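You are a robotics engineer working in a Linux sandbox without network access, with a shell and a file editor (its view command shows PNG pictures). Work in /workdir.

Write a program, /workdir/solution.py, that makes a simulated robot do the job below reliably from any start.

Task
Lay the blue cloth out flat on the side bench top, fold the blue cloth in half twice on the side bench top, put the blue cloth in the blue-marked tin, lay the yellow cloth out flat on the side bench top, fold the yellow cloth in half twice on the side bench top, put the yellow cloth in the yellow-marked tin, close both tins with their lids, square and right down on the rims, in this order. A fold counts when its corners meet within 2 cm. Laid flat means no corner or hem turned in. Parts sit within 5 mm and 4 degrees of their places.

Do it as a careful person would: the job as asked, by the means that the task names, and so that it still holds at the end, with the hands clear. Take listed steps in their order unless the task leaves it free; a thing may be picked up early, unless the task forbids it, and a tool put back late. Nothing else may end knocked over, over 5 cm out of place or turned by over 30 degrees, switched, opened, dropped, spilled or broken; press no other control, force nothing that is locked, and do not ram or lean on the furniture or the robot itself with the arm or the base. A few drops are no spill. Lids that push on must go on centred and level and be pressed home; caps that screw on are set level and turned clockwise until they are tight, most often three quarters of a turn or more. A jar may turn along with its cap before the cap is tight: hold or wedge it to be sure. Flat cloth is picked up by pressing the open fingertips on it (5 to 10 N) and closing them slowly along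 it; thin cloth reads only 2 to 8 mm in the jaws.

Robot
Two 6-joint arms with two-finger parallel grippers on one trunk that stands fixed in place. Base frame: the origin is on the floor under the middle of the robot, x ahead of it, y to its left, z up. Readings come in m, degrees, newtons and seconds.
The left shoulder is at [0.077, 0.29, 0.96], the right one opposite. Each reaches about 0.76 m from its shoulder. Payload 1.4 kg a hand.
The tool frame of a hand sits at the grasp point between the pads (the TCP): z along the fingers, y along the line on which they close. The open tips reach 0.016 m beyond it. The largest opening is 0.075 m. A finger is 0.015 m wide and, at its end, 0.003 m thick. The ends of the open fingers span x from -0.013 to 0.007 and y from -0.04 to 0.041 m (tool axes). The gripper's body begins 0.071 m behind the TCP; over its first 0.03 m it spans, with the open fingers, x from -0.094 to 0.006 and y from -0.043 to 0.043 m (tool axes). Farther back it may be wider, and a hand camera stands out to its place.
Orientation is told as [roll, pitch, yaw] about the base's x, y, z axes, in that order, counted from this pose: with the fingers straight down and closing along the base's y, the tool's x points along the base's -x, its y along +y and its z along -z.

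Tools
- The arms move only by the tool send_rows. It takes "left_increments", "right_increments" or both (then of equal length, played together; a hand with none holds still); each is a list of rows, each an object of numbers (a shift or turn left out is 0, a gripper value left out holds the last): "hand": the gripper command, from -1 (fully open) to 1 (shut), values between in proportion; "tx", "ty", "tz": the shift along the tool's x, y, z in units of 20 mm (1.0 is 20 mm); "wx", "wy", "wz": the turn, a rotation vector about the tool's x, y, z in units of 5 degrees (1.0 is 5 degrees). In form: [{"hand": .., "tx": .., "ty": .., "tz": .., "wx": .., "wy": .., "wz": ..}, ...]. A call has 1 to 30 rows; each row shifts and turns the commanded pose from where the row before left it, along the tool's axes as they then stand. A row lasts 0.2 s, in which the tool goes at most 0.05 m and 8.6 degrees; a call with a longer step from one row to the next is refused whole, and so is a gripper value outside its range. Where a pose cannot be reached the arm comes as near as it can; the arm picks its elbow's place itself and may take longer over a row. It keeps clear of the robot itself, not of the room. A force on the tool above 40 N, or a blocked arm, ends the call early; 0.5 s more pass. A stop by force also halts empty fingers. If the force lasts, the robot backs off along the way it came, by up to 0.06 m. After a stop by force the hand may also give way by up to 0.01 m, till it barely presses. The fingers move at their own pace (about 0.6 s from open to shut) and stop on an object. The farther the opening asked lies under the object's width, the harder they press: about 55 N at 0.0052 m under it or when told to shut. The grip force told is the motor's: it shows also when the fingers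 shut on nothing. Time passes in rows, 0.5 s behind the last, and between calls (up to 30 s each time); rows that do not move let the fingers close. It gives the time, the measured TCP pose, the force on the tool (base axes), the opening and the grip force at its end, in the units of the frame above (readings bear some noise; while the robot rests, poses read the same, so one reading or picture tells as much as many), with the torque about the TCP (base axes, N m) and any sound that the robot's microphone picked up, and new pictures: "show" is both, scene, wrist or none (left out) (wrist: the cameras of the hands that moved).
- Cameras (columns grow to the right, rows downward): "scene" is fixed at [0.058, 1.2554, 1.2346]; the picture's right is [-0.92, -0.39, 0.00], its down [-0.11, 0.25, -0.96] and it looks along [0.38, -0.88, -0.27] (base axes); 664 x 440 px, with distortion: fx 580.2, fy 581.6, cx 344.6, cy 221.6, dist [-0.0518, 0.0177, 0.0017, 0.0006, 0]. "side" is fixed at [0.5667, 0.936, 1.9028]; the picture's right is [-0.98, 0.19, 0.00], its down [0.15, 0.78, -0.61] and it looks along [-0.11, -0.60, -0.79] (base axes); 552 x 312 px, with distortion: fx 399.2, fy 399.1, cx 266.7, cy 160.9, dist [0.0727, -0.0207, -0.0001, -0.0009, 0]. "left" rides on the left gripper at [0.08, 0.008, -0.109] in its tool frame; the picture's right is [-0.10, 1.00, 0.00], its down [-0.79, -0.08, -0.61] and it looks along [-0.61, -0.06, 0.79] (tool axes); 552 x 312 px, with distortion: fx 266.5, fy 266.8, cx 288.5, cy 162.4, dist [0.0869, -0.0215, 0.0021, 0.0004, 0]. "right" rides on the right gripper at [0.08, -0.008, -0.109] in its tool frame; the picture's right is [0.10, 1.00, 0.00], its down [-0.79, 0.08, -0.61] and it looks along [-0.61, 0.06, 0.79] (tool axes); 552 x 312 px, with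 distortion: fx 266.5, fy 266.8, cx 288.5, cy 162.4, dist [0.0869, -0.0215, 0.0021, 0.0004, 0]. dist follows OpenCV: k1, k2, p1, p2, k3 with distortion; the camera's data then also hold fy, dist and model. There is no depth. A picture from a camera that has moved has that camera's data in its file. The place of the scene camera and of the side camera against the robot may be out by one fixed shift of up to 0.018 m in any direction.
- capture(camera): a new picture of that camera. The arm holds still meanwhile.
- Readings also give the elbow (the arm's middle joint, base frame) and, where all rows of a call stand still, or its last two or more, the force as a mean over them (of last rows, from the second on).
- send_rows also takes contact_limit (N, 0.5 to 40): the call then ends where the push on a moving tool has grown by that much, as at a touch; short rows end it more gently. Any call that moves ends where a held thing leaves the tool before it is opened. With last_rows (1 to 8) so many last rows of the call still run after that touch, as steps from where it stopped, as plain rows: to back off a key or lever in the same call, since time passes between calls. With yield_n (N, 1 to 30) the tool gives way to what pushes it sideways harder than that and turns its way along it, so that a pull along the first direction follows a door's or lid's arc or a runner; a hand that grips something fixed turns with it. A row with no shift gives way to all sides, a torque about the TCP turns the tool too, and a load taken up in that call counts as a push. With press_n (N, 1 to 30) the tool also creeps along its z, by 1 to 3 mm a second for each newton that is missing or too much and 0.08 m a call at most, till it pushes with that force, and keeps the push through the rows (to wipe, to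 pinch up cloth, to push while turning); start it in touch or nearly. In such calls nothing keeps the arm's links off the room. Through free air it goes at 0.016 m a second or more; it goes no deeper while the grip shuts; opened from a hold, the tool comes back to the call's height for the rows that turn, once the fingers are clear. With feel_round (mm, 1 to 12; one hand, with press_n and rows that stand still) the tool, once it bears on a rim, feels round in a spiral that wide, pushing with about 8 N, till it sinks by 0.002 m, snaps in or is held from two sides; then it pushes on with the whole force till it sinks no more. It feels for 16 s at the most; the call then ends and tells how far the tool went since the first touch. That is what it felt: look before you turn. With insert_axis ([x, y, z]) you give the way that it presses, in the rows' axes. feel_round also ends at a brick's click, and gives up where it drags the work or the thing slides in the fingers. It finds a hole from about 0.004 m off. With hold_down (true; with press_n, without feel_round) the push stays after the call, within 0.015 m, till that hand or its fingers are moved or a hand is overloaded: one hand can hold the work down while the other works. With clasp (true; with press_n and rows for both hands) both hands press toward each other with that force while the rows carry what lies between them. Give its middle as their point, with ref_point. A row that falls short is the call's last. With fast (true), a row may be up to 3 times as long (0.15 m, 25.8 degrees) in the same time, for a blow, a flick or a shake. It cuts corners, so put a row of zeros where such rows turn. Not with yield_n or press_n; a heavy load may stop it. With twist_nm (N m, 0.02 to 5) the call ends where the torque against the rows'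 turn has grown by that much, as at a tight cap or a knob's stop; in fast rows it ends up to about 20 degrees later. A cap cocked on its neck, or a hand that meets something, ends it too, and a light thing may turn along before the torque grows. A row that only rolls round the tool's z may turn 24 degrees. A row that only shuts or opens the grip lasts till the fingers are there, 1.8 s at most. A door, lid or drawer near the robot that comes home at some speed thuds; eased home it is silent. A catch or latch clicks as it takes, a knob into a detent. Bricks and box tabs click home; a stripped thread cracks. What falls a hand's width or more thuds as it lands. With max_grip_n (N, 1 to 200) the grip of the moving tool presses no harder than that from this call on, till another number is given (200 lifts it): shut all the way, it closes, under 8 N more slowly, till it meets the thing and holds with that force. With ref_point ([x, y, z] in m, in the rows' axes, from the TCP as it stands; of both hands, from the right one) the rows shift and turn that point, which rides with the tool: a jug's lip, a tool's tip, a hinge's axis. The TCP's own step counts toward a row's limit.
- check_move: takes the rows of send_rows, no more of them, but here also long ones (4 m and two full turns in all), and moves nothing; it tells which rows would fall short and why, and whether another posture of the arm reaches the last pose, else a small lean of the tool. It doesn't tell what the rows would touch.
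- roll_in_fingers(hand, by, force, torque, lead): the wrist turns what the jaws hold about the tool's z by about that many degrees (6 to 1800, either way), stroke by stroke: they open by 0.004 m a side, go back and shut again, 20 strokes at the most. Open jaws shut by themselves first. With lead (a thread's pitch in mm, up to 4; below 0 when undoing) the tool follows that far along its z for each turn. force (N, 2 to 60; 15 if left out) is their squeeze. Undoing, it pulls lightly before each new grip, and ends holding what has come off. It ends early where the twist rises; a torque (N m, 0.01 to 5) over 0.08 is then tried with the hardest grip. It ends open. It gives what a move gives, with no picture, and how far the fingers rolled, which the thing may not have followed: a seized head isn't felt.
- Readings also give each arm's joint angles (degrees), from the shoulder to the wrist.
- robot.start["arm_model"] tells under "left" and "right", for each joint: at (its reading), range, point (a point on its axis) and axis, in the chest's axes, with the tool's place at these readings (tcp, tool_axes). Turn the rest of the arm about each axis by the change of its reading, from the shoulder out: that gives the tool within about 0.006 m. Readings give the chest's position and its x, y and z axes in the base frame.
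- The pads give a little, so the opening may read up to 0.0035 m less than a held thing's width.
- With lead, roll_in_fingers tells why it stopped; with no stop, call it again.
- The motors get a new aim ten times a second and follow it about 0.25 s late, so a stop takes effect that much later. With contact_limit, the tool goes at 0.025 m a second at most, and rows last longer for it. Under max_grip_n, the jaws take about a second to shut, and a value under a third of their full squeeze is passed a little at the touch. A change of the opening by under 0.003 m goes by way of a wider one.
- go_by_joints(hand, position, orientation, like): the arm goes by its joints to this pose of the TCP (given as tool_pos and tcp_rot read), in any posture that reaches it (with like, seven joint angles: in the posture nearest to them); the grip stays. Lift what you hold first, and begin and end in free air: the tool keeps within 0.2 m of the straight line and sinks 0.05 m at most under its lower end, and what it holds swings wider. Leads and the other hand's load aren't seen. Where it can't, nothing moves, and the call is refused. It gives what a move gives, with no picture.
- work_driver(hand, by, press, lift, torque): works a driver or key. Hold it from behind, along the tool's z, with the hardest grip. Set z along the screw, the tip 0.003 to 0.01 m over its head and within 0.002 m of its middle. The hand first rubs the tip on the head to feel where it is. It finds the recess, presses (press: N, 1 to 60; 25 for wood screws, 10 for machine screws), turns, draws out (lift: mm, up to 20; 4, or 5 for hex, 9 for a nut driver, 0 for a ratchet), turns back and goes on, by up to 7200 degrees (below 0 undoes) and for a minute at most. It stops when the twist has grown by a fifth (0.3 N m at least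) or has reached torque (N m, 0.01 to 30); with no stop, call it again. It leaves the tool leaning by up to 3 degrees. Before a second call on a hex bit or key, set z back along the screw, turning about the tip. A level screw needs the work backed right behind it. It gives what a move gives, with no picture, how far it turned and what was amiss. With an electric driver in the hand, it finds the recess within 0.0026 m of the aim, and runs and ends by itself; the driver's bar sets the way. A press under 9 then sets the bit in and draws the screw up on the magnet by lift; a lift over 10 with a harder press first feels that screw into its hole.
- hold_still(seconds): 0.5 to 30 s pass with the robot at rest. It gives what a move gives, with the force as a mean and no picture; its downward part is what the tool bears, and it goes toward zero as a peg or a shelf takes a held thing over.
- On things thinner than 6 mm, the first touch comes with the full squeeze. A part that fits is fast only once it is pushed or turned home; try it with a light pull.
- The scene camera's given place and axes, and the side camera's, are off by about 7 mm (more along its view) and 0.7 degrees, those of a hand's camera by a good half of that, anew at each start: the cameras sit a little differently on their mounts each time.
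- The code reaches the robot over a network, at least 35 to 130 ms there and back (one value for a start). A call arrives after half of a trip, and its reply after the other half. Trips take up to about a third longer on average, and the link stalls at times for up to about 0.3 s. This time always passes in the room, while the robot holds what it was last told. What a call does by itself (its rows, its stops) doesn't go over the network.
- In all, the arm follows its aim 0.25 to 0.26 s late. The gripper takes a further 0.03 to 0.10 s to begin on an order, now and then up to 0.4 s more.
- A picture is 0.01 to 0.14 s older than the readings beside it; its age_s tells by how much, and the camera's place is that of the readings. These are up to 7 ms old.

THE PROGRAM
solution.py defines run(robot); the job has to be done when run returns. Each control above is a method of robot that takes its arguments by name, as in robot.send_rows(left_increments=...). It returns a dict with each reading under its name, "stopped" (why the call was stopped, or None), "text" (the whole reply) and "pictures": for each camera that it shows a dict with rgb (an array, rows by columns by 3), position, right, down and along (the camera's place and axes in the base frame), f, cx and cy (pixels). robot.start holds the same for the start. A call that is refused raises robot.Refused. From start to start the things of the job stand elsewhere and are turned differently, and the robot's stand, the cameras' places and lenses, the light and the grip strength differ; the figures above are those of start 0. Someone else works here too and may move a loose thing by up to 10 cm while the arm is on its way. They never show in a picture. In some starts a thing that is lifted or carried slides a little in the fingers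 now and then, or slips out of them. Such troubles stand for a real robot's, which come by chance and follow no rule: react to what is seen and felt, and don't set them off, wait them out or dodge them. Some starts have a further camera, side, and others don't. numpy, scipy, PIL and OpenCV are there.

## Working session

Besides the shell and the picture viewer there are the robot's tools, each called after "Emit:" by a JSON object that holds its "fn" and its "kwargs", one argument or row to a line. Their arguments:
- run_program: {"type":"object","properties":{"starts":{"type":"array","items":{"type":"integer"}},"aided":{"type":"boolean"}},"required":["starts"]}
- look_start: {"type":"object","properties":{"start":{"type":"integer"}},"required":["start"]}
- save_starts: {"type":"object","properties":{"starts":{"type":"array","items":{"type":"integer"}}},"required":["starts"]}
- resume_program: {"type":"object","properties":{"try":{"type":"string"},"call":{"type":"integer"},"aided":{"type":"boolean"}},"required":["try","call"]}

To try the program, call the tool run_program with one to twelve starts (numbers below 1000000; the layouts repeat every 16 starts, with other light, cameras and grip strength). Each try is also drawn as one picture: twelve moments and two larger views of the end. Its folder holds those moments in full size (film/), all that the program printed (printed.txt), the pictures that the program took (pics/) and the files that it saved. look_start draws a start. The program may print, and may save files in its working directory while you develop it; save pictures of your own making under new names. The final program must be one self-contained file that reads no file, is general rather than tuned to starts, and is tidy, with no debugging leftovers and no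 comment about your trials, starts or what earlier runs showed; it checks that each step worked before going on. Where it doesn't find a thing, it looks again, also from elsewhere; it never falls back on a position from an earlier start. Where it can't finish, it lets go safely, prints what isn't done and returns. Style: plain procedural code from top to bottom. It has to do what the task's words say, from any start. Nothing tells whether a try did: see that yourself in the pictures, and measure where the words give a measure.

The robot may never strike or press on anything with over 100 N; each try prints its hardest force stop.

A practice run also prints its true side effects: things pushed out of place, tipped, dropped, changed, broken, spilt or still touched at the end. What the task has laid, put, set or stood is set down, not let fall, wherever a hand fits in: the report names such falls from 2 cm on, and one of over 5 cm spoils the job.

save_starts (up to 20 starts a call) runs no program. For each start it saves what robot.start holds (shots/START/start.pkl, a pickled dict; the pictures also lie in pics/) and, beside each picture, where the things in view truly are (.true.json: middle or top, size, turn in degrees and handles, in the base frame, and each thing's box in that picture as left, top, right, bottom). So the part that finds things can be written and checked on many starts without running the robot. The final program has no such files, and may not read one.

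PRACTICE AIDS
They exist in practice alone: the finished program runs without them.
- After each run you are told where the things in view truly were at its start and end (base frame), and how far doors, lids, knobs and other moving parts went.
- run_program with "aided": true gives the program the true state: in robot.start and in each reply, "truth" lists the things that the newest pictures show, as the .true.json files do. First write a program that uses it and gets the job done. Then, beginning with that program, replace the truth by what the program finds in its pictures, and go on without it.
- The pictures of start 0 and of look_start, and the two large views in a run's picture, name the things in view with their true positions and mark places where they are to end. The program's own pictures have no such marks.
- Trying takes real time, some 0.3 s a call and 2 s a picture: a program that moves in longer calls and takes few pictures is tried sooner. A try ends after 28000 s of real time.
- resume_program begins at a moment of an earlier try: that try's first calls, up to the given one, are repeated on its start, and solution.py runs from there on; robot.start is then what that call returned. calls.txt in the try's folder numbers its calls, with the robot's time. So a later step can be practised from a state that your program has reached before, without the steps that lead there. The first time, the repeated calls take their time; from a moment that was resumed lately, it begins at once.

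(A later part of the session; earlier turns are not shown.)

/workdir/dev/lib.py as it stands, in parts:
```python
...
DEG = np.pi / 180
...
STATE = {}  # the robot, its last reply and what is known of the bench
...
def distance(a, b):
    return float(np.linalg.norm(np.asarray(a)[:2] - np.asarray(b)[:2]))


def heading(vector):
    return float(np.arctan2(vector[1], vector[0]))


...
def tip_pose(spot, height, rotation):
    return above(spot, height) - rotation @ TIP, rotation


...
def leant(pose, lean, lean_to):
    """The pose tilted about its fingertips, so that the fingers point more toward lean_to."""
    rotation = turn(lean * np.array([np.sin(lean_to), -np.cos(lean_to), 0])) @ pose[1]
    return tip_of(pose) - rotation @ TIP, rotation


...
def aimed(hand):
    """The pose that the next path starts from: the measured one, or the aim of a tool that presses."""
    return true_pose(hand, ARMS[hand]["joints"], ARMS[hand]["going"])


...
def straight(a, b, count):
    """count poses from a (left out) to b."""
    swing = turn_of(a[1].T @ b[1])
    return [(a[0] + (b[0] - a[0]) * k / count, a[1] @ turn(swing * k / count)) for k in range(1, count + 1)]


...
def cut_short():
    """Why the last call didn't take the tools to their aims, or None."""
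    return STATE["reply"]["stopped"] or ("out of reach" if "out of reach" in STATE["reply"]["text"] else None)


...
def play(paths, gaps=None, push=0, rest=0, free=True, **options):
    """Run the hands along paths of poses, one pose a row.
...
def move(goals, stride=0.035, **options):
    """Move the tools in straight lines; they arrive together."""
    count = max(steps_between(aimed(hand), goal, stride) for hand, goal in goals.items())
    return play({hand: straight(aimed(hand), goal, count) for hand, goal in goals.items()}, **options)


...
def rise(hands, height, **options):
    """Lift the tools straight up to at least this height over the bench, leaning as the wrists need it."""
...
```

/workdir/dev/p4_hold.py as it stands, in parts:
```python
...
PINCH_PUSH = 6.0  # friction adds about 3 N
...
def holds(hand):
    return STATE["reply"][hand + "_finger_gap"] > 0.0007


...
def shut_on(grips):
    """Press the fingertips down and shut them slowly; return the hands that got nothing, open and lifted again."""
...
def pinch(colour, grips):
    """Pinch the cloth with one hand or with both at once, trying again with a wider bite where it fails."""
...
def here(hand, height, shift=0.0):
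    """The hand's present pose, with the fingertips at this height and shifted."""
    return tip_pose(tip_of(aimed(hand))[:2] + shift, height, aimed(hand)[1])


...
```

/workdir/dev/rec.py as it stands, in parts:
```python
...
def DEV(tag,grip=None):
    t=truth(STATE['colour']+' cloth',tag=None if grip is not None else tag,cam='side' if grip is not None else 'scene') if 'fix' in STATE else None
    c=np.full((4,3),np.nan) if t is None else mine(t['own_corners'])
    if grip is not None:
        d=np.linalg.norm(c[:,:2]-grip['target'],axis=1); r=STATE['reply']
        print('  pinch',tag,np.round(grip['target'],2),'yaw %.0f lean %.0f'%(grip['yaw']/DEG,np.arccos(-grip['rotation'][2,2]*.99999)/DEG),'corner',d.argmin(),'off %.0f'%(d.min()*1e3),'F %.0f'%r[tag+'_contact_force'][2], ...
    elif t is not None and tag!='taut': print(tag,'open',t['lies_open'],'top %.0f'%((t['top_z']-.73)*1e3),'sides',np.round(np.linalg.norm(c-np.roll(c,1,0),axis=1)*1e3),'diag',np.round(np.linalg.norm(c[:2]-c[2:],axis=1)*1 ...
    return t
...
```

```bash
cd /workdir; cat dev/p3_cloth.py
```

```text
# ---------------------------------------------------------------- seeing cloth

CLOTH = 0.235  # side of a cloth
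TIN, TIN_HEIGHT = 0.168, 0.04
MAP_STEP = 0.001
SEAM = {"blue": 0.04, "yellow": 0.025}  # least contrast of the seam along a hem


def cloth_pixels(view, colour):
    """Mask of the pixels that are more than half cloth of this colour."""
    red, green, blue = np.moveaxis(np.log(cv2.GaussianBlur(view["rgb"].astype(np.float32), (0, 0), 0.8) + 4), 2, 0)
    half = blue - red > 0.03 if colour == "blue" else green - blue > 0.66
    return half & grown(opened(tint(view, colour), 2), 3)


def cloth_and_ground(view, colour, inside_tin=False):
    """Masks of the pixels that show this cloth and of those that show what it lies on."""
    clear = ~grown(ARMS[view["hand"]]["fingers"], 7)
    own = cloth_pixels(view, colour)
    ground = grown(opened((tint(view, "wood") | tint(view, COLOURS[colour == "blue"])) & ~own, 2), 5) | inside_tin
    return own & clear, ground & ~own & clear


def in_tins(points, margin):
    """Mask of the points that lie over a tin or within the margin of one."""
    a, b = STATE["tins"].values()
    along = unit(b - a)
    off = points[..., :2] - (a + b) / 2
    return (np.abs(off @ along) < (distance(a, b) + TIN) / 2 + margin) & (np.abs(off @ [-along[1], along[0]]) < TIN / 2 + margin)


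def find_bench(views):
    """Note the bench's nearest and farthest x."""
    points = grid(np.mean(list(STATE["tins"].values()), axis=0) + [0, 0.1], 0.45, 0.004)
    wood = sum(sample(view, tint(view, "wood"), points) for view in views)
    seen = sum(sample(view, ~ARMS[view["hand"]]["fingers"], points) for view in views)
    top = blobs(opened((wood > 0.6 * seen) & (seen > 1.5), 3), 1)[0]
    rows = np.nonzero(top.sum(1) > 20)[0]
    STATE["near"], STATE["far"] = points[rows[0], 0, 0], points[rows[-1], 0, 0]


def cloth_shape(views, colour, middle, half=0.26, height=0.001, step=MAP_STEP, inside_tin=False):
    """The cloth's footprint as the views agree on it, or None."""
    points = grid(middle, half, step, height)
    cloth, bare = np.sum([[sample(view, mask, points) for mask in cloth_and_ground(view, colour, inside_tin)] for view in views], axis=0)
    share = cloth / np.maximum(cloth + bare, 0.9)
    mask = cv2.GaussianBlur(share, (0, 0), 0.8) > 1 - 0.5 / np.sqrt(np.maximum(cloth + bare, 1))
    parts = blobs(closed(mask, 3) & (in_tins(points, 0.0) == inside_tin), 0.0008 / step ** 2)
    if not parts:
        return None
    contour = max(cv2.findContours(parts[0].astype(np.uint8), cv2.RETR_EXTERNAL, cv2.CHAIN_APPROX_NONE)[0], key=len)[:, 0]
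    ring = ndimage.gaussian_filter1d(points[contour[:, 1], contour[:, 0], :2], 1.0, axis=0, mode="wrap")
    ring = np.vstack([ring, ring[:1]])
    length = np.r_[0, np.cumsum(np.linalg.norm(np.diff(ring, axis=0), axis=1))]
    outline = np.stack([np.interp(np.arange(0, length[-1], 0.001), length, ring[:, k]) for k in (0, 1)], -1)
    filled = ndimage.binary_fill_holes(parts[0])
    return dict(outline=outline, points=points[..., :2], mask=filled, area=filled.sum() * step ** 2,
                middle=points[filled][:, :2].mean(0), bare=bare)


def cross(a, b):
    return a[..., 0] * b[..., 1] - a[..., 1] * b[..., 0]


def fit_line(points):
    """A point on the best line, its direction from the first point to the last, and the scatter about it."""
    middle = points.mean(0)
    way = np.linalg.svd(points - middle, full_matrices=False)[2][0]
    return middle, way * np.sign(way @ (points[-1] - points[0])), cross(points - middle, way).std()


def meeting(a, b):
    """Where two lines (point, direction) meet."""
    return a[0] + a[1] * cross(b[0] - a[0], b[1]) / (cross(a[1], b[1]) or 1e-9)


def along_ring(values, width, axis=0):
    return ndimage.gaussian_filter1d(np.asarray(values, float), width, axis=axis, mode="wrap")


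def stitch_brightness(view, colour):
    """A picture in which the pale thread stands out from the cloth."""
    return np.log(view["rgb"] @ ([0.6, 0.4, 0.0] if colour == "blue" else [0.0, 0.3, 0.7]) + 5)


def stitching(view, colour, outline):
    """For each point of the outline, the contrast of a hem's seam just inside it, and how well the view shows that."""
    tangent = np.roll(outline, -4, 0) - np.roll(outline, 4, 0)
    inward = np.c_[-tangent[:, 1], tangent[:, 0], np.zeros(len(outline))] / np.linalg.norm(tangent, axis=1)[:, None]
    points = np.c_[outline, np.full(len(outline), STATE["bench_z"] + 0.001)]
    depths = np.arange(-0.008, 0.008, 0.0005)[:, None, None]
    cloth = cloth_pixels(view, colour)
    edge = along_ring(0.008 - sample(view, cloth, points + depths * inward).sum(0) * 0.0005, 2)
    across = points + (depths + 0.006 + edge[:, None]) * inward
    shown = sample(view, ~grown(ARMS[view["hand"]]["fingers"], 5), across).min(0) * (np.abs(edge) < 0.007)
    profile = along_ring(sample(view, stitch_brightness(view, colour), across), 4, axis=1)
    ridge = (profile[11:19] - np.maximum(profile[6:14], profile[16:24])).max(0)
    way = view["place"] - points
    return ridge, ndimage.minimum_filter1d(shown, 13, mode="wrap") * way[:, 2] * 0.25 ** 3 / (way * way).sum(1) ** 2


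def read_hems(shape, views, colour):
    """Mark the points of the outline that are hem and not fold."""
    ridge, weight = np.array([stitching(view, colour, shape["outline"]) for view in views]).transpose(1, 0, 2)
    shape["shown"] = weight.sum(0)
    shape["seam"] = (np.clip(ridge / SEAM[colour], -1, 3) * weight).sum(0) / (shape["shown"] + 0.01)
    shape["hem"] = shape["seam"] > 0.8


def find_vertices(shape):
    """Indices of the outline's kinks, and the angle by which it turns left at each of its points."""
    outline = shape["outline"]
    ahead, behind = np.roll(outline, -12, 0) - outline, outline - np.roll(outline, 12, 0)
    bend = along_ring(np.arctan2(cross(behind, ahead), (ahead * behind).sum(1)), 1)
    size = np.abs(bend)
    return np.nonzero((size > 35 * DEG) & (size == ndimage.maximum_filter1d(size, 17, mode="wrap")))[0], bend


def find_corners(shape):
    """Indices of the cloth's own corners on the outline: two hems meet there at about a right angle."""
    vertices, bend = find_vertices(shape)
    return [k for k in vertices if 60 * DEG < bend[k] < 112 * DEG
            and all(shape["hem"].take(k + way * np.arange(8, 20), mode="wrap").mean() > 0.5 for way in (1, -1))]


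def find_hems(shape):
    """Stretches (first index, last index) of the outline that run along one hem."""
    count = len(shape["outline"])
    hem = ndimage.grey_closing(shape["hem"].astype(np.uint8), 19, mode="wrap") > 0
    hem[find_vertices(shape)[0]] = False
    breaks = np.nonzero(~hem)[0]
    return [(first, last) for first, last in zip(breaks, np.roll(breaks, -1)) if (last - first) % count > 30]


def plan_views(hand, targets, count, sharp):
    """Poses from which the hand's camera sees the targets steeply and from different sides; sharp asks for near ones."""
    rng = STATE["chance"]
    middle = (targets.min(0) + targets.max(0)) / 2
    points = np.c_[targets, np.full(len(targets), STATE["bench_z"])]
    out = heading(middle - ARMS[hand]["base"][:2])
    clear = np.pad(~grown(ARMS[hand]["fingers"], 25)[12:-12, 12:-12], 12).astype(np.float32)
    options = []
    for _ in range(2500):
        aim = above(middle + rng.uniform(0, 0.7) * (targets[rng.integers(len(targets))] - middle), 0)
        upright = aim, attitude(out + rng.uniform(-100, 100) * DEG, rng.uniform(-36, 10) * DEG)
        rotation = leant(upright, max(rng.uniform(-20, 45), 0) * DEG, out)[1]
        pose = viewing_pose(hand, aim, rng.uniform(0.21, 0.45), rotation, rng.uniform(-0.36, -0.2))
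        if pose[0][2] < STATE["bench_z"] + 0.085 or leeway(hand, pose) < 2.5 * DEG:
            continue
        view = dict(ARMS[hand]["lens"])
        view["place"], view["axes"] = lens_pose(hand, pose)
        reach = np.linalg.norm(view["place"] - points, axis=1)
        steep = (view["place"][2] - aim[2]) / reach
        options.append((pose, view["place"], sample(view, clear, points[None])[0] * steep * (0.21 / reach) ** (1.5 if sharp else 0.3)))
        if len(options) == 250:
            break
    poses, places, wanted = [], [], np.ones(len(targets))
    for _ in range(count if options else 0):
        pose, place, seen = max(options, key=lambda o: (o[2] @ wanted) * (0.1 + min([0.12] + [distance(o[1], p) for p in places])))
        poses.append(pose)
        places.append(place)
        wanted *= np.exp(-2.5 * seen)
    poses.sort(key=lambda pose: solve(hand, pose)[5])
    return poses if ARMS[hand]["joints"][5] < 0 else poses[::-1]


def views_of(hand, targets, count, sharp=False):
    return [look(hand) for pose in plan_views(hand, targets, count, sharp) if travel({hand: pose}, gaps={hand: OPEN}, rest=2)]


def around(middle, radius):
    return np.array([middle[:2] + radius * toward(angle) for angle in np.arange(0, 360, 20) * DEG])


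def survey_cloth(colour, height=0.001):
    """Look at the cloth until all of its outline has been seen from close by."""
    targets, views, shape = STATE["cloths"][colour], [], None
    for count in (2, 3, 2, 2):
        views += views_of("left", targets, count, shape is not None)
        middle, rough = (targets.mean(0), True) if shape is None else (shape["middle"], False)
        shape = cloth_shape(views, colour, middle, height=height) if views else None
        if shape is None:
            search_bench()
            targets = STATE["cloths"][colour]
            continue
        read_hems(shape, views, colour)
        STATE["cloths"][colour] = targets = shape["outline"][::20]
        if not rough:
            targets = shape["outline"][shape["shown"] < 0.05][::8]
            if len(targets) < 8:
                break
    return shape


def find_cloths(views):
    """Note roughly where the cloths lie."""
    middle = np.mean(list(STATE["tins"].values()), axis=0)
    for colour in COLOURS:
        shape = cloth_shape(views, colour, middle + [0, 0.35], 0.5, 0.01, 0.004)
        if shape is not None:
            STATE["cloths"][colour] = shape["outline"][::25]


def search_bench():
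    """Sweep the left hand's camera along the bench for the cloths."""
    x = (STATE["near"] + STATE["far"]) / 2
    y = max(tin[1] for tin in STATE["tins"].values())
    find_cloths([view for spot in ([x - 0.1, y + 0.3], [x - 0.1, y + 0.52], [x + 0.08, y + 0.5])
                 for view in views_of("left", around(np.array(spot), 0.15), 1)])
```

```bash
cd /workdir; cat dev/p4_hold.py; cat dev/p5_flat.py
```

```text
# ---------------------------------------------------------------- pinching cloth

PINCH_GAP = 0.034
PINCH_PUSH = 6.0  # friction adds about 3 N
MARGIN = 0.007  # from the cloth's edge to a fingertip
SCOOP_DEPTH = 0.018


def clear_of_tins(pose):
    centres, radii = ball_centres(pose), HAND_BALLS[:, 3]
    low = centres[:, 2] - radii < STATE["bench_z"] + TIN_HEIGHT + 0.005
    return not in_tins(centres[low], radii[low] + 0.005).any()


def pinch_rotation(hand, spot, yaw):
    """The most upright rotation with this yaw and level fingertips that works at spot, or None."""
    for lean in sorted(range(-21, 43, 3), key=abs):
        rotation = attitude(yaw, lean * DEG)
        if all(leeway(hand, tip_pose(spot, height, rotation)) > DEG for height in (0, 0.04)) \
                and clear_of_tins(tip_pose(spot, 0, rotation)):
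            return rotation
    return None


def find_bite(grip, mask):
    """The places (outer, inner) of the two fingertips nearest to the grip's target, or None.

    With both on the cloth they pinch up its top layer. In a scoop the outer one starts
    on the bench beyond the edge and takes all layers.
    """
    points, target = grip["points"], grip["target"]
    depth = ndimage.distance_transform_edt(mask) * MAP_STEP
    away = np.linalg.norm(points - target, axis=2)
    across = toward(grip["yaw"] + np.pi / 2)
    if grip["scoop"]:
        inner = points.reshape(-1, 2)[np.where(depth >= SCOOP_DEPTH, away, 1).argmin()]
        for reach, way in itertools.product(np.arange(0.018, 0.034, 0.002), (across, -across)):
            if distance(inner, target) < 0.045 and not mask[tuple(((inner + reach * way - points[0, 0]) / MAP_STEP).astype(int))]:
                return inner + (reach + grip["gap"] - PINCH_GAP + 0.011) * way, inner
        return None
    rows, columns = np.round(across * grip["gap"] / 2 / MAP_STEP).astype(int)
    room = np.minimum(np.roll(depth, (rows, columns), (0, 1)), np.roll(depth, (-rows, -columns), (0, 1)))
    spot = points.reshape(-1, 2)[np.where(room >= MARGIN, away, 1).argmin()]
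    if distance(spot, target) > 0.025 + grip["gap"] / 2:
        return None
    return sorted([spot + across * grip["gap"] / 2, spot - across * grip["gap"] / 2], key=lambda tip: distance(tip, target))


def find_grips(hand, shape, target, scoop=False):
    """All ways for the hand to pinch the cloth next to the target."""
    row, column = np.round((target - shape["points"][0, 0]) / MAP_STEP).astype(int)
    near = np.s_[max(row - 90, 0):row + 90, max(column - 90, 0):column + 90]
    grips = []
    for yaw in heading(target - ARMS[hand]["base"][:2]) + np.arange(-105, 106, 15) * DEG:
        grip = dict(points=shape["points"][near], mask=shape["mask"][near], target=target, yaw=yaw, gap=PINCH_GAP, scoop=scoop)
        bite = find_bite(grip, grip["mask"])
        rotation = None if bite is None or in_tins(np.array(bite), 0.022).any() else pinch_rotation(hand, np.mean(bite, axis=0), yaw)
        if rotation is not None:
            cost = np.arccos(min(-rotation[2, 2], 1)) + (0 if scoop else distance(bite[0], target) / 0.02)
            grips.append(dict(grip, bite=bite, rotation=rotation, cost=cost))
    return grips


def holds(hand):
    return STATE["reply"][hand + "_finger_gap"] > 0.0007


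def approach(hand, colour, grip):
    """Look at the place from close by and bring the open fingertips just over it."""
    rotation, spot = grip["rotation"], np.mean(grip["bite"], axis=0)
    if not (travel({hand: within_reach(hand, tip_pose(spot, 0.08, rotation))}, gaps={hand: OPEN})
            and move({hand: within_reach(hand, tip_pose(spot - 0.03 * toward(grip["yaw"]), 0.058, rotation))}, rest=2)):
        return False
    view = look(hand)
    level = np.dstack([grip["points"], np.full(grip["mask"].shape, STATE["bench_z"] + 0.001)])
    own, bare = (sample(view, mask, level) > 0.5 for mask in cloth_and_ground(view, colour))
    bite = find_bite(grip, grown(grip["mask"], 41 if grip["scoop"] else 5) & ~bare & (grip["mask"] | own))
    if bite is None or distance(np.mean(bite, axis=0), spot) > 0.025:
        print("the cloth isn't where it was seen")
        return False
    grip["bite"], spot = bite, np.mean(bite, axis=0)
    high, low = tip_pose(spot, 0.05, rotation), tip_pose(spot, 0.018, rotation)
    play({hand: straight(aimed(hand), high, 2) + straight(high, low, 3)}, gaps={hand: distance(*bite)}, rest=2)
    settle({hand: low}, 0.002)
    return not cut_short()


def shut_on(grips):
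    """Press the fingertips down and shut them slowly; return the hands that got nothing, open and lifted again."""
    paths, gaps = {}, {}
    for hand, grip in grips.items():
        outer, inner = grip["bite"]
        down = end = tip_pose((outer + inner) / 2, 0, grip["rotation"])
        if grip["scoop"]:
            end = leant(tip_pose(0.1 * outer + 0.9 * inner, 0, grip["rotation"]), 4 * DEG, heading(inner - outer))
        paths[hand] = straight(aimed(hand), down, 5) + [down] * 2 + straight(down, end, 20)
        gaps[hand] = distance(outer, inner) * np.r_[np.ones(6), np.linspace(1, 0, 21)]
    done = play(paths, gaps, push=[0, 0, 0, 0, 0, PINCH_PUSH / 2, PINCH_PUSH], rest=3, free=False)
    for hand in grips:
        DEV(hand, grips[hand])
    missed = [hand for hand in grips if not (done and holds(hand))]
    if missed:
        play({hand: [aimed(hand)] * 6 for hand in missed}, {hand: gaps[hand][::-4] for hand in missed},
             push=PINCH_PUSH / 2 * done, free=False)
        rise(missed, 0.06, stride=0.02)
    return missed


def pinch(colour, grips):
    """Pinch the cloth with one hand or with both at once, trying again with a wider bite where it fails."""
    missed = list(grips)
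    for _ in range(3):
        if not all(approach(hand, colour, grips[hand]) for hand in missed):
            return False
        missed = shut_on({hand: grips[hand] for hand in missed})
        if not missed:
            return all(holds(hand) for hand in grips)
        for hand in missed:
            grips[hand]["gap"] += 0.007
    return False


def release(shifts, gap=PINCH_GAP, push=0.0):
    """Open the fingers while the hands shift, which smooths the pinched cloth out, and lift them."""
    play({hand: [aimed(hand)] * 2 + straight(aimed(hand), (aimed(hand)[0] + np.r_[shift, 0], aimed(hand)[1]), 10)
          for hand, shift in shifts.items()},
         gaps={hand: np.r_[0, np.linspace(0, gap, 10)] for hand in shifts}, push=[push / 2, push], rest=1, free=False)
    rise(shifts, 0.08, stride=0.02)


def carry(route, stride=0.025, **options):
    """Move the hands in step through a list of their poses; tell whether they still hold cloth."""
    paths = {hand: [] for hand in route[0]}
    last = {hand: aimed(hand) for hand in paths}
    for goals in map(apart, route):
        count = max(steps_between(last[hand], goals[hand], stride) for hand in paths)
        for poses in zip(*(straight(last[hand], goals[hand], count) for hand in paths)):
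            for hand, pose in apart(dict(zip(paths, poses))).items():
                paths[hand].append(pose)
        last = goals
    return play(paths, free=False, **options) and all(holds(hand) for hand in paths)


def here(hand, height, shift=0.0):
    """The hand's present pose, with the fingertips at this height and shifted."""
    return tip_pose(tip_of(aimed(hand))[:2] + shift, height, aimed(hand)[1])


def work_spot(colour):
    """The middle of the place for the flat cloth: near the robot, between the tins and the other cloth."""
    x = max(STATE["near"] + 0.03, ARMS["left"]["base"][0] + 0.22) + CLOTH / 2
    edge = max(tin[1] for tin in STATE["tins"].values()) + TIN / 2
    room = CLOTH + 0.16
    for other, outline in STATE["cloths"].items():
        beside = outline[np.abs(outline[:, 0] - x) < CLOTH / 2 + 0.06]
        if other != colour and len(beside):
            room = min(room, beside[:, 1].min() - edge)
    return np.array([x, edge + max(room / 2 + 0.01, CLOTH / 2 + 0.045)])


def set_down(colour):
    """Lower cloth that the hands may still hold on to the free part of the bench and let go."""
    shut = [hand for hand in HANDS if ARMS[hand]["gap"] == 0]
    if not shut:
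        return
    tips = np.array([tip_of(measured(hand)) for hand in shut])
    if any(holds(hand) for hand in shut):
        if tips[:, 2].max() > STATE["bench_z"] + 0.1:
            shift = work_spot(colour) - tips[:, :2].mean(0)
            carry([{hand: here(hand, 0.22, shift) for hand in shut}])
        carry([{hand: here(hand, 0.02) for hand in shut}])
    release({hand: np.zeros(2) for hand in shut})


# ---------------------------------------------------------------- holding an edge with both hands

def tilted_away(hand, grips):
    """The pose in which a hand that holds its grip leaves room for the other one, or None."""
    grip, other = grips[hand], grips[OTHER[hand]]
    spot, other_spot = np.mean(grip["bite"], axis=0), other["bite"][1]
    for lean in range(0, 46, 9):
        pose = within_reach(hand, leant(tip_pose(grip["bite"][1], 0.004, grip["rotation"]), lean * DEG, heading(other_spot - spot)))
        if leeway(hand, pose) > 0 and clear_of_tins(pose) and all(
                clearance({hand: pose, OTHER[hand]: tip_pose(other_spot - back * toward(other["yaw"]), height, other["rotation"])})
                > ARM_ROOM for back, height in ((0, 0), (0, 0.08), (0.03, 0.058))):
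            return pose
    return None


def plan_hold(shape, edges, scoop=False, ways=(1, -1)):
    """The best grips on the two ends of one of the edges (cost, end, end, shortfall), or None.

    The edge is to be turned to run along y. Then the hands have the plan's yaws, and the
    edge faces along x (way +1) or against it (way -1).
    """
    options, known = [], {}
    for cost, first, last, shortfall in edges:
        for ends, shift in (((first, last), shortfall / 2), ((last, first), -shortfall / 2)):
            twist = wrap(np.pi / 2 - heading(ends[0] - ends[1]))
            way = 1 if cross(ends[0] - ends[1], shape["middle"] - ends[1]) > 0 else -1
            if abs(twist) > 115 * DEG or way not in ways:
                continue
            keys = [(hand, *end) for hand, end in zip(HANDS, ends)]
            for key in set(keys) - set(known):
                known[key] = find_grips(key[0], shape, np.array(key[1:]), scoop)
            for pair in itertools.product(*(known[key] for key in keys)):
                wanted = np.array([grip["yaw"] + twist for grip in pair])
                yaws = np.clip(wanted, -55 * DEG, 55 * DEG)
                effort = sum(grip["cost"] for grip in pair) + (2 * abs(wanted - yaws) + 0.6 * abs(yaws)).sum() + abs(twist)
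                options.append(dict(cost=cost + effort / 2, grips=dict(zip(HANDS, pair)), yaws=dict(zip(HANDS, yaws)),
                                    way=way, twist=twist, shift=shift))
    for plan in sorted(options, key=lambda plan: plan["cost"])[:300]:
        for plan["first"] in HANDS:
            if tilted_away(plan["first"], plan["grips"]):
                return plan
    return None


def pinch_in_turn(colour, plan):
    grips, first = plan["grips"], plan["first"]
    return pinch(colour, {first: grips[first]}) and carry([{first: tilted_away(first, grips) or here(first, 0.004)}]) \
        and pinch(colour, {OTHER[first]: grips[OTHER[first]]})


def span():
    return distance(*(tip_of(measured(hand)) for hand in HANDS))


def edge_at(plan, x, y, height, twist=0.0):
    """Poses of the hands that hold the edge with its middle at x, y, turned by twist from the y axis."""
    return {hand: tip_pose([x, y] + toward(np.pi / 2 + twist) * SIDE[hand] * plan["width"] / 2, height,
                           attitude(plan["yaws"][hand] + twist)) for hand in HANDS}


def hang(plan, x, y, height):
    """Lift the pinched edge to this place and turn it to run along y."""
    first, last = {hand: here(hand, 0.05) for hand in HANDS}, edge_at(plan, x, y, height)
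    route = [first]
    for k, poses in enumerate(zip(*(straight(first[hand], last[hand], 4) for hand in HANDS))):
        left, right = (tip_of(pose)[:2] for pose in poses)
        route.append({hand: tip_pose((left + right) / 2 + SIDE[hand] * unit(left - right) * plan["width"] / 2,
                                     height * (0.55, 0.8, 0.95, 1)[k], pose[1]) for hand, pose in zip(HANDS, poses)})
    return carry(route, rest=3)


def let_go(plan):
    """Press the held corners down and stroke them outward."""
    shifts = {hand: toward(heading(grip["bite"][0] - grip["bite"][1]) + plan["yaws"][hand] - grip["yaw"]) * 0.7 * PINCH_GAP
              for hand, grip in plan["grips"].items()}
    release(shifts, push=4)


# ---------------------------------------------------------------- laying flat

def spread(plan, middle):
    """Lift the cloth by the held edge, pull that taut and lay the cloth down, trailing behind it."""
    way, high = plan["way"], CLOTH + 0.03
    first, last = middle[0] - way * (CLOTH / 2 + 0.07), middle[0] + way * (CLOTH / 2 - 0.015)
    if way > 0:
        first = max(first, STATE["near"] - 0.03, ARMS["left"]["base"][0] + 0.18)
    plan["width"] = span()
    y = middle[1] + max(plan["width"] - CLOTH + 0.03, 0) / 2
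    if not hang(plan, first, y, high):
        return False
    while span() > plan["width"] - 0.011 and plan["width"] < 1.3 * CLOTH:
        plan["width"] += 0.016
        y = middle[1] + max(plan["width"] - CLOTH + 0.03, 0) / 2
        if not carry([edge_at(plan, first, y, high)], stride=0.004, rest=2):
            return False
    print("taut at %.3f of %.3f" % (span(), plan["width"]))
    plan["width"] = span() + 0.004
    if not carry([edge_at(plan, x, y, height) for x, height in (
            (first, high - 0.03), (first + way * 0.07, CLOTH - 0.05), (last - way * 0.02, 0.025), (last - way * 0.007, 0.012),
            (last - way * 0.002, 0.005), (last, 0))], stride=0.02):
        return False
    let_go(plan)
    return True


def draw_out(colour, shape):
    """Lift the heap by a corner, or else by a tip of it, and trail it over the free part of the bench."""
    corners, (vertices, bend) = find_corners(shape), find_vertices(shape)
    options = [(grip["cost"] + 2 * (k not in corners) + (not shape["hem"][k]) + STATE["chance"].uniform(0, 0.7)
                + tried_before(grip["target"]), grip)
               for k in list(vertices[bend[vertices] > 0]) + list(range(0, len(bend), 80))
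               for grip in find_grips("left", shape, shape["outline"][k])]
    if not options:
        return False
    grip = min(options, key=lambda option: option[0])[1]
    STATE["tried"].append(grip["target"])
    if not pinch(colour, {"left": grip}):
        return False
    tail, head = work_spot(colour) + [0.05, -0.1], work_spot(colour) + [-0.04, 0.17]
    rotation = attitude(np.clip(yaw_of(aimed("left")[1]), -50 * DEG, 20 * DEG))
    top = tip_pose(tail, 0.33, rotation)
    up = [here("left", 0.05), here("left", 0.2, (shape["middle"] - grip["target"]) / 2), straight(here("left", 0.33), top, 2)[0], top]
    down = [tip_pose(tail + (head - tail) * part, height, rotation) for part, height in ((0.2, 0.25), (0.9, 0.03), (1, 0.008))]
    if not (carry([{"left": pose} for pose in up], stride=0.03, rest=3) and carry([{"left": pose} for pose in down])):
        return False
    release({"left": unit(head - tail) * PINCH_GAP / 2})
    return True


def tried_before(target):
    """The extra cost of a target for the attempts that have just failed near it."""
    return 1.5 * sum(distance(target, tried) < 0.03 for tried in STATE["tried"])


def rated_edges(shape):
    """Pairs of outline points to spread the cloth by, the best first: ends of a hem, or tips far apart."""
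    outline, corners, (vertices, bend) = shape["outline"], find_corners(shape), find_vertices(shape)
    pairs = []
    for first, last in find_hems(shape):
        length = (last - first) % len(outline) * 0.001
        if 0.13 < length < 1.1 * CLOTH:
            loose = [k not in corners for k in (first, last)]
            pairs.append((max(CLOTH - length, 0) / 0.025 + 1.5 * sum(loose), first, last, (CLOTH - length) * (loose[1] - loose[0])))
    for a, b in itertools.combinations(vertices[bend[vertices] > 0], 2):
        if distance(outline[a], outline[b]) > 0.16:
            pairs.append((10 - 8 * distance(outline[a], outline[b]) + sum(k not in corners for k in (a, b)), a, b, 0))
    return sorted([(cost + STATE["chance"].uniform(0, 0.7) + tried_before(outline[a]) + tried_before(outline[b]),
                    outline[a], outline[b], shortfall) for cost, a, b, shortfall in pairs], key=lambda edge: edge[0])


def find_quad(shape):
    """Corners of the four-sided figure that fits the outline: near right, far right, far left, near left."""
    outline = shape["outline"]
    middle, _, angle = cv2.minAreaRect(outline.astype(np.float32))
    sides = []
    for normal in wrap(angle * DEG, np.pi / 2) + np.array([2, 3, 0, 1]) * np.pi / 2:
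        out, along = (outline - middle) @ toward(normal), (outline - middle) @ toward(normal + np.pi / 2)
        sides.append(fit_line(outline[out.max() - out < np.minimum(along.max() - np.abs(along) - 0.01, out.max())]))
    return np.array([meeting(sides[k], sides[(k + 1) % 4]) for k in range(4)])


def off_outline(shape, points):
    return np.linalg.norm(shape["outline"] - points[:, None], axis=2).min(1)


def lies_flat(shape):
    """Whether the footprint is the whole square, with four sharp corners."""
    quad = find_quad(shape)
    sides = np.linalg.norm(quad - np.roll(quad, 1, 0), axis=1)
    print("flat? area %.2f hem %.2f corners %d" % (shape["area"] / CLOTH ** 2, shape["hem"].mean(), len(find_corners(shape))),
          np.round(sides * 1e3), np.round(off_outline(shape, quad) * 1e3))
    return shape["area"] > 0.96 * CLOTH ** 2 and np.abs(sides / CLOTH - 1).max() < 0.06 and off_outline(shape, quad).max() < 0.012


def lay_flat(colour):
    """Spread the cloth again and again until it lies flat; return its footprint, or None."""
    for _ in range(ROUNDS):
        shape = survey_cloth(colour)
        DEV("state")
        if shape is None:
            return None
        if lies_flat(shape):
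            return shape
        plan = plan_hold(shape, rated_edges(shape)[:8])
        if plan is None:
            done = draw_out(colour, shape)
        else:
            print("plan: way", plan["way"], "cost %.1f" % plan["cost"], "yaws", np.round(np.array(list(plan["yaws"].values())) / DEG))
            STATE["tried"] += [grip["target"] for grip in plan["grips"].values()]
            done = pinch_in_turn(colour, plan) and spread(plan, work_spot(colour) + [0, plan["shift"]])
        set_down(colour)
        park(["right"])
        if done:
            STATE["cloths"][colour], STATE["tried"] = around(work_spot(colour), 0.16), []
    return None
```

```bash
cd /workdir; cat dev/p6_fold.py; cat dev/rec.py; cat dev/x_fold.py; cat dev/build.py; cat dev/L
```

```text
# ---------------------------------------------------------------- folding

def find_lower_edge(colour, middle, way, width):
    """The middle and twist of the edge that lies on the bench, facing that way, while the hands hold the other end."""
    views = [look(hand) for hand in HANDS]
    masks = [cloth_and_ground(view, colour) for view in views]
    best = (-np.inf, middle, 0.0)
    for twist in np.arange(-10, 11, 1.0) * DEG:
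        points = (grid(np.zeros(2), 0.19, MAP_STEP, 0.003) * [-way, 1, 1]) @ turn(twist * UP).T + np.r_[middle, 0]
        cloth, bare = np.sum([[sample(view, mask, points) for mask in pair] for view, pair in zip(views, masks)], axis=0)
        evidence = cv2.blur(np.clip(cloth - 2 * bare, -1, 1), (int(width / MAP_STEP), 1))
        inside = cv2.blur(evidence, (1, 30))
        score = (2 * inside[155:255] - inside[125:225])[:, 150:230]
        row, column = np.unravel_index(score.argmax(), score.shape)
        if score[row, column] > best[0]:
            best = (score[row, column], points[140 + row, 150 + column, :2], twist)
    print("lower edge %.2f" % best[0], np.round(best[1] * 1e3), "expected", np.round(middle * 1e3), "twist %.0f" % (best[2] / DEG))
    return best[1:]


def lay_doubled(colour, plan, width):
    """Lift the cloth by the held edge, lay half of it down, then turn back and lay the edge on the lower one."""
    way, grips = plan["way"], plan["grips"]
    plan["width"] = max(span(), distance(*(grip["bite"][1] for grip in grips.values()))) + 0.005
    beyond = np.mean([grip["target"] - grip["bite"][1] for grip in grips.values()], axis=0) @ turn(plan["twist"] * UP)[:2, :2].T
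    drop = CLOTH - abs(beyond[0])
    x, y = work_spot(colour) + [way * CLOTH / 4 - 0.04, 0]
    stiff = 0.028 * np.mean(np.cos(list(plan["yaws"].values())))  # so far the cloth sticks out behind the jaws
    turning, height = 0.118 - stiff, drop - 0.112 - stiff
    if not (hang(plan, x + way * 0.045, y, drop + 0.025) and carry([edge_at(plan, x + way * ahead, y, up) for ahead, up in (
            (0.04, drop - stiff / 2), (0, drop - stiff - 0.025), (-turning, height))], stride=0.016, rest=2)):
        return False
    rep("turn")
    if not carry([edge_at(plan, x - way * 0.012, y, height)], stride=0.016, rest=2):
        return False
    rep("half")
    middle, twist = find_lower_edge(colour, np.array([x, y + beyond[1]]), way, width)
    x, y = middle - beyond
    if not carry([edge_at(plan, x - way * back, y, up, twist) for back, up in ((0.04, 0.05), (0.015, 0.022), (0.003, 0.01), (0, 0.002))],
                 stride=0.01):
        return False
    rep("over")
    let_go(plan)
    rep("released")
    return True


def first_fold(colour, shape):
    quad = find_quad(shape)
    plan = plan_hold(shape, [(0, quad[0], quad[3], 0), (1, quad[1], quad[2], 0)])
    return plan is not None and pinch(colour, plan["grips"]) and MARK(plan) and lay_doubled(colour, plan, CLOTH)


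def second_fold(colour, shape):
    quad = find_quad(shape)
    plan = plan_hold(shape, [(0, quad[0], quad[1], 0), (0, quad[2], quad[3], 0)], scoop=True)
    print({k: v for k, v in plan.items() if k != "grips"})
    return plan is not None and pinch_in_turn(colour, plan) and MARK(plan) and lay_doubled(colour, plan, CLOTH / 2)

# ================= DEV ONLY =================
import os, pickle, time, sys, traceback, builtins, copy
REC = dict(views=[], calls=[], notes=[])
START = int(os.getcwd().split('start')[-1].split('_')[0]) if 'start' in os.getcwd() else -1
_T0 = time.time()
def print(*a, **k):
    with open('log.txt', 'a') as f:
        builtins.print('[%d %.0fs %.0fr]' % (len(REC['calls']), STATE['reply']['time'] if 'reply' in STATE else 0, time.time() - _T0), *a, file=f)
np.set_printoptions(precision=3, suppress=True, linewidth=200)
class Rec:
    def __init__(s, robot): s.r = robot; s.start = robot.start; s.Refused = robot.Refused
    def __getattr__(s, name):
        def call(**k):
            try: out = getattr(s.r, name)(**k)
            except s.r.Refused:
                print('refused',name); raise
            REC['calls'].append(dict(name=name, out={a: b for a, b in out.items() if a not in ('pictures', 'text', 'truth')}, cmd={h:ARMS[h]['command'] for h in ARMS},by=[f.name for f in traceback.extract_stack()[-6:-1]]))
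            if name == 'capture': REC['truth'] = out.get('truth')
            for line in out['text'].splitlines():
                if 'sound' in line or 'heard' in line or 'short' in line: print('   >>', line[:200])
            return out
        return call
_look = look
def keep(v, tag):
    d = {k: x for k, x in v.items() if k != 'rgb'}
    d.update(png=cv2.imencode('.png', v['rgb'])[1], tag=tag, truth=REC.get('truth'), call=len(REC['calls']), time=STATE['reply']['time']); v['id'] = d['id'] = len(REC['views']); REC['views'].append(d)
def look(hand, tag=None):
    v = _look(hand); v['truth'] = REC.get('truth')
    keep(v, tag or '/'.join(f.name for f in traceback.extract_stack()[-4:-1] if f.name[0] != '<')); return v
def snap(cam, tag=''):
    v = dict(STATE['robot'].capture(camera=cam)['pictures'][cam]); v['hand'] = cam; keep(v, tag); return v
def truth(name, cam='side', tag=None):
    for c in (cam, 'scene'):
        if c not in STATE['robot'].start['pictures'] and c == 'side' and not REC.get('resumed'): continue
        if tag: snap(c, tag)
        else: STATE['robot'].capture(camera=c)
        t = [t for t in REC['truth'] or [] if t['name'] == name]
        if t: return t if 'lid' in name else t[0]
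def mark(name):
    STATE['reply'] = STATE['robot'].hold_still(seconds=0.5)
    n = len(REC['calls']) + REC.get('base', 0)
    pickle.dump(dict(ARMS=ARMS, STATE={k: v for k, v in STATE.items() if k not in ('robot', 'survey')}, n=n), open(f'mark_{n}.pkl', 'wb')); print('MARK', name, n)
def restore(robot, path):
    d = pickle.load(open('/workdir/runs/' + path, 'rb')); ARMS.update(d['ARMS']); STATE.update(d['STATE'], robot=robot); STATE.setdefault('tried',[]); REC.update(base=d['n'], resumed=True)
def dump():
    pickle.dump(dict(REC, ARMS=ARMS, STATE={k: v for k, v in STATE.items() if k not in ('robot', 'survey')}), open('data.pkl', 'wb'))
def frame_fix(robot):
    T={t['name']:t for t in robot.start.get('truth') or []}
    if 'blue-marked tin' not in T or 'yellow-marked tin' not in T: return
    a,b=(np.array(T[c+'-marked tin']['top'][:2]) for c in COLOURS); p,q=(STATE['tins'][c] for c in COLOURS)
    R=turn(UP*(heading(q-p)-heading(b-a)))[:2,:2]; STATE['fix']=(R,(p+q)/2-R@(a+b)/2)
def mine(P):
    P=np.array(P,float); R,t=STATE['fix']; return np.concatenate([P[...,:2]@R.T+t,P[...,2:]-0.73],-1)
def DEV(tag,grip=None):
    t=truth(STATE['colour']+' cloth',tag=None if grip is not None else tag,cam='side' if grip is not None else 'scene') if 'fix' in STATE else None
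    c=np.full((4,3),np.nan) if t is None else mine(t['own_corners'])
    if grip is not None:
        d=np.linalg.norm(c[:,:2]-grip['target'],axis=1); r=STATE['reply']
        print('  pinch',tag,np.round(grip['target'],2),'yaw %.0f lean %.0f'%(grip['yaw']/DEG,np.arccos(-grip['rotation'][2,2]*.99999)/DEG),'corner',d.argmin(),'off %.0f'%(d.min()*1e3),'F %.0f'%r[tag+'_contact_force'][2],'gap %.1f'%(r[tag+'_finger_gap']*1e3))
    elif t is not None and tag!='taut': print(tag,'open',t['lies_open'],'top %.0f'%((t['top_z']-.73)*1e3),'sides',np.round(np.linalg.norm(c-np.roll(c,1,0),axis=1)*1e3),'diag',np.round(np.linalg.norm(c[:2]-c[2:],axis=1)*1e3),'z',np.round(c[:,2]*1e3))
    return t
_cloth_shape=cloth_shape
def cloth_shape(views,*a,**k):
    s=_cloth_shape(views,*a,**k); REC.setdefault('shapes',[]).append(([v.get('id') for v in views],a,k,sys._getframe(1).f_code.co_name)); return s
def begin(robot):
    set_up(robot); calibrate(); frame_fix(robot); find_bench(STATE['survey']); park(['right']); search_bench(); print('bench',STATE['near'],STATE['far'],{c:o.mean(0) for c,o in STATE['cloths'].items()}); mark('cal')
def rep(tag):
    t=truth(STATE['colour']+' cloth',cam='scene',tag=tag) or truth(STATE['colour']+' cloth')
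    if t: print(tag,'top %.0f'%((t['top_z']-.73)*1e3),np.round(mine(t['own_corners'])*1e3).astype(int).tolist(),t.get('lies_open'),[np.round((tip_of(measured(h))-above([0,0],0))*1e3).astype(int).tolist()+[STATE['reply'][h+'_finger_gap']] for h in HANDS if ARMS[h]['gap']==0])
    return t
def MARK(plan):
    STATE['plan']=plan; rep('pinched'); mark('pinched'); return True

def run(robot):
    restore(robot,'011_start2/mark_185.pkl'); colour='blue'
    shape=survey_cloth(colour); rep('flat'); lies_flat(shape)
    print(first_fold(colour,shape)); [look(h,'rel') for h in HANDS]
    park(['right']); STATE['shape']=shape=survey_cloth(colour); print(np.round(find_quad(shape)*1e3).tolist()); mark('fold1')
    print(second_fold(colour,shape)); [look(h,'rel') for h in HANDS]
    park(['right']); STATE['shape']=shape=survey_cloth(colour); print(np.round(find_quad(shape)*1e3).tolist()); mark('fold2')
import sys,glob
src=''.join(open(f).read() for f in sorted(glob.glob('/workdir/dev/p[0-9]_*.py')))
open('/workdir/dev/lib.py','w').write(src)
if len(sys.argv)>1 and sys.argv[1]=='lib': sys.exit()
if len(sys.argv)>1:
    src+=open('/workdir/dev/rec.py').read()+open(f'/workdir/dev/{sys.argv[1]}.py').read()+'''
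_run = run
def run(robot):
    try: _run(Rec(robot))
    except Exception: print(traceback.format_exc()); builtins.print('CRASH', traceback.format_exc()[-300:])
    finally: dump()
'''
open('/workdir/solution.py','w').write(src.rstrip()+'\n'); compile(src,'s','exec')
#!/bin/bash
# L runprefix [grep -E pattern] [width]
for d in /workdir/runs/$1*; do echo "== $(basename $d)"; grep -v "MARK\|>>" $d/log.txt | grep -E "${2:-.}" | sed 's/ [0-9]*s [0-9]*r\]/]/g; s/np.float64//g; s/\. / /g; s/  */ /g; s/; the commanded pose.*//' | cut -c1-${3:-160}; done
```

```bash
cd /workdir; python3 - <<'E'
import re
s=open('dev/p4_hold.py').read()
a=s.index('def shut_on'); b=s.index('def pinch(colour')
s=s[:a]+'''def shut_on(grips):
    """Press the fingertips down and shut them slowly; return the hands that got nothing, open and lifted again."""
    paths, gaps = {}, {}
    for hand, grip in grips.items():
        outer, inner = grip["bite"]
        down = end = tip_pose((outer + inner) / 2, 0, grip["rotation"])
        if grip["scoop"]:
            end = leant(tip_pose(0.1 * outer + 0.9 * inner, 0, grip["rotation"]), 4 * DEG, heading(inner - outer))
        paths[hand] = straight(aimed(hand), down, 5) + [down] * 2 + straight(down, end, 20)
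        gaps[hand] = distance(outer, inner) * np.r_[np.ones(6), np.linspace(1, 0, 21)]
    done = play(paths, gaps, push=[0, 0, 0, 0, 0, PINCH_PUSH / 2, PINCH_PUSH], rest=3, free=False)
    for _ in range(4):
        if done or "left the tool" not in cut_short():
            break
        k = max(6, min(np.abs(gaps[hand] - STATE["reply"][hand + "_finger_gap"]).argmin() for hand in grips))
        done = play({hand: paths[hand][k:k + 1] + paths[hand][k:] for hand in grips},
                    {hand: np.r_[gaps[hand][k], gaps[hand][k:]] for hand in grips}, push=PINCH_PUSH, rest=3, free=False)
    for hand in grips:
        DEV(hand, grips[hand])
    if done:
        move({hand: here(hand, 0.012) for hand in grips}, stride=0.005, rest=2)
    missed = [hand for hand in grips if not (done and holds(hand))]
    if missed:
        play({hand: [here(hand, 0)] * 8 for hand in missed}, {hand: np.r_[0, gaps[hand][::-4]] for hand in missed},
             push=PINCH_PUSH / 2 * done, free=False)
        rise(missed, 0.06, stride=0.02)
    return missed


'''+s[b:]
open('dev/p4_hold.py','w').write(s)
s=open('dev/p5_flat.py').read()
s=s.replace('''laying flat

def spread''','''laying flat

ROUNDS = 14


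def spread''')
open('dev/p5_flat.py','w').write(s)
E
python3 dev/build.py x_fold; cat dev/off.py; cat dev/film.py; cat dev/shapes.py; grep -n "left the tool" -B3 -A3 runs/023_start2/calls.txt | head -30
```

```text
import sys,glob,pickle,os; sys.path.insert(0,'/workdir/dev')
import lib; from lib import *
from sheet import sheet,label
np.set_printoptions(precision=3,suppress=True,linewidth=200)
def runs(pat): return sorted(os.path.basename(os.path.dirname(f)) for f in glob.glob(f'/workdir/runs/{pat}*/data.pkl'))
def load(run):
    D=pickle.load(open(f'/workdir/runs/{run}/data.pkl','rb')); ARMS.update(D['ARMS']); STATE.clear(); STATE.update(D['STATE'])
    for v in D['views']: v['rgb']=cv2.imdecode(v['png'],1)
    return D
def tr(v,name):
    t=[t for t in v['truth'] or [] if t['name']==name]; return t[0] if t else None
if __name__=='__main__':
    ims=[]
    for r in (runs(sys.argv[1][:-1]) if sys.argv[1][-1]=='*' else sys.argv[1].split(',')):
        D=load(r); cond=sys.argv[2] if len(sys.argv)>2 else 'True'
        ims+=[label(s['rgb'],f"{r[4:]} {i} {s['tag'][-30:]}") for i,s in enumerate(D['views']) if eval(cond,dict(i=i,n=len(D['views']),cam=s['hand'],tag=s['tag'],call=s['call']))]
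    sheet(ims,int(sys.argv[3]) if len(sys.argv)>3 else 3,'/workdir/view/a.png',int(sys.argv[4]) if len(sys.argv)>4 else 480)
import sys,glob,cv2; sys.path.insert(0,'/workdir/dev')
from sheet import sheet,label
F=sorted(glob.glob(f'/workdir/runs/{sys.argv[1]}/film/*.png')); I=eval(sys.argv[2])
sheet([label(cv2.imread(F[i])[...,::-1].copy(),F[i].split('/')[-1]) for i in I],3,'/workdir/view/a.png',450)
from off import *
def mine(P):
    P=np.array(P,float); R,t=STATE['fix']; return np.concatenate([P[...,:2]@R.T+t,P[...,2:]-0.73],-1)
def draw(D,ent,half=0.19,text=''):
    ids,a,k,by=ent; V=[D['views'][i] for i in ids]; s=cloth_shape(V,*a,**k)
    if s is None: return np.zeros((380,380,3),np.uint8)
    st=half/190; P=grid(s['middle'],half,st,k.get('height',0.001))[:380,:380]; im=np.zeros(P.shape,np.float32); 
    for v in sorted(V,key=lambda v:unit(v['place']-above(s['middle'],0))[2]):
        w=sample(v,~grown(ARMS[v['hand']]['fingers'],5),P)[...,None]>.9; im=np.where(w,sample(v,v['rgb'],P),im)
    im=np.ascontiguousarray(np.clip(im*1.3,0,255).astype(np.uint8)[::-1,::-1]); px=lambda p:tuple(int(x) for x in 379-((p[:2]-P[0,0,:2])/st)[::-1])
    read_hems(s,V,a[0])
    for p,h in zip(s['outline'][::3],s['hem'][::3]): cv2.circle(im,px(p+0.004*unit(p-s['middle'])),1 if h else 0,(255,255,255) if h else (0,0,0))
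    for k in find_vertices(s)[0]: cv2.circle(im,px(s['outline'][k]),7 if k in find_corners(s) else 2,(255,0,0))
    t=[t for t in (tr(v,a[0]+' cloth') for v in V) if t]
    if t and 'fix' in STATE:
        for c in mine(t[-1]['own_corners']): cv2.drawMarker(im,px(c),(0,255,0),0,7)
    return label(im,text+' a=%.2f'%(s['area']/CLOTH**2))
def finals(D):
    E=[e for e in D.get('shapes',[]) if e[3] not in('find_cloths',) and len(e[0])>1]
    return [e for e,n in zip(E,E[1:]+[None]) if n is None or n[0][0]!=e[0][0]]
if __name__=='__main__':
    ims=[]
    for r in (runs(sys.argv[1][:-1]) if sys.argv[1][-1]=='*' else sys.argv[1].split(',')):
        D=load(r); E=finals(D)
        ims+=[draw(D,e,text=f"{r[9:]}: v{e[0][0]} c{D['views'][e[0][-1]]['call']}") for i,e in enumerate(E) if eval(sys.argv[2] if len(sys.argv)>2 else 'True',dict(i=i,n=len(E),colour=e[1][0],call=D['views'][e[0][-1]]['call'],tag=D['views'][e[0][-1]]['tag']))]
    sheet(ims,int(sys.argv[3]) if len(sys.argv)>3 else 6,'/workdir/view/a.png',int(sys.argv[4]) if len(sys.argv)>4 else 300)
```

Emit:
{"fn": "resume_program", "kwargs": {
  "try": "011_start2",
  "call": 185,
  "aided": true
}}

```text
start 2: the program ran to its end; ended at 500 s after 110 calls; force stops 0; side effects: none; picture: runs/024_start2/film.png
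truly, at the start (base frame, m): blue cloth middle [0.307, 0.226, 0.745], its own corners [[0.269, 0.335, 0.731], [0.321, 0.257, 0.731], [0.359, 0.08, 0.731], [0.24, 0.247, 0.733]], 42% lying open; side bench top top [0.484, -0.04, 0.73], turned -90.0 degrees; blue-marked tin top [0.354, -0.22, 0.733], turned -90.0 degrees; yellow cloth middle [0.537, 0.342, 0.744], its own corners [[0.426, 0.349, 0.731], [0.479, 0.336, 0.731], [0.64, 0.364, 0.731], [0.564, 0.425, 0.731]], 31% lying open; yellow-marked tin top [0.536, -0.22, 0.733], turned -90.0 degrees; square tin lid middle [0.396, -0.425, 0.747], turned -178.0 degrees; square tin lid middle [0.645, -0.42, 0.747], turned 7.0 degrees; strapped tin pair middle [0.445, -0.22, 0.75], turned -90.0 degrees
truly, at the end (base frame, m): blue cloth middle [0.367, 0.072, 0.736], its own corners [[0.308, 0.182, 0.731], [0.344, -0.058, 0.733], [0.333, -0.048, 0.731], [0.292, 0.188, 0.731]], 45% lying open; side bench top top [0.484, -0.04, 0.73], turned -90.0 degrees; blue-marked tin top [0.354, -0.22, 0.733], turned -90.0 degrees; yellow cloth middle [0.537, 0.342, 0.744], its own corners [[0.426, 0.349, 0.731], [0.479, 0.336, 0.731], [0.64, 0.364, 0.731], [0.564, 0.425, 0.731]], 31% lying open; yellow-marked tin top [0.536, -0.22, 0.733], turned -90.0 degrees; square tin lid middle [0.396, -0.425, 0.747], turned -178.0 degrees; square tin lid middle [0.645, -0.42, 0.747], turned 7.0 degrees; strapped tin pair middle [0.445, -0.22, 0.75], turned -90.0 degrees
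```

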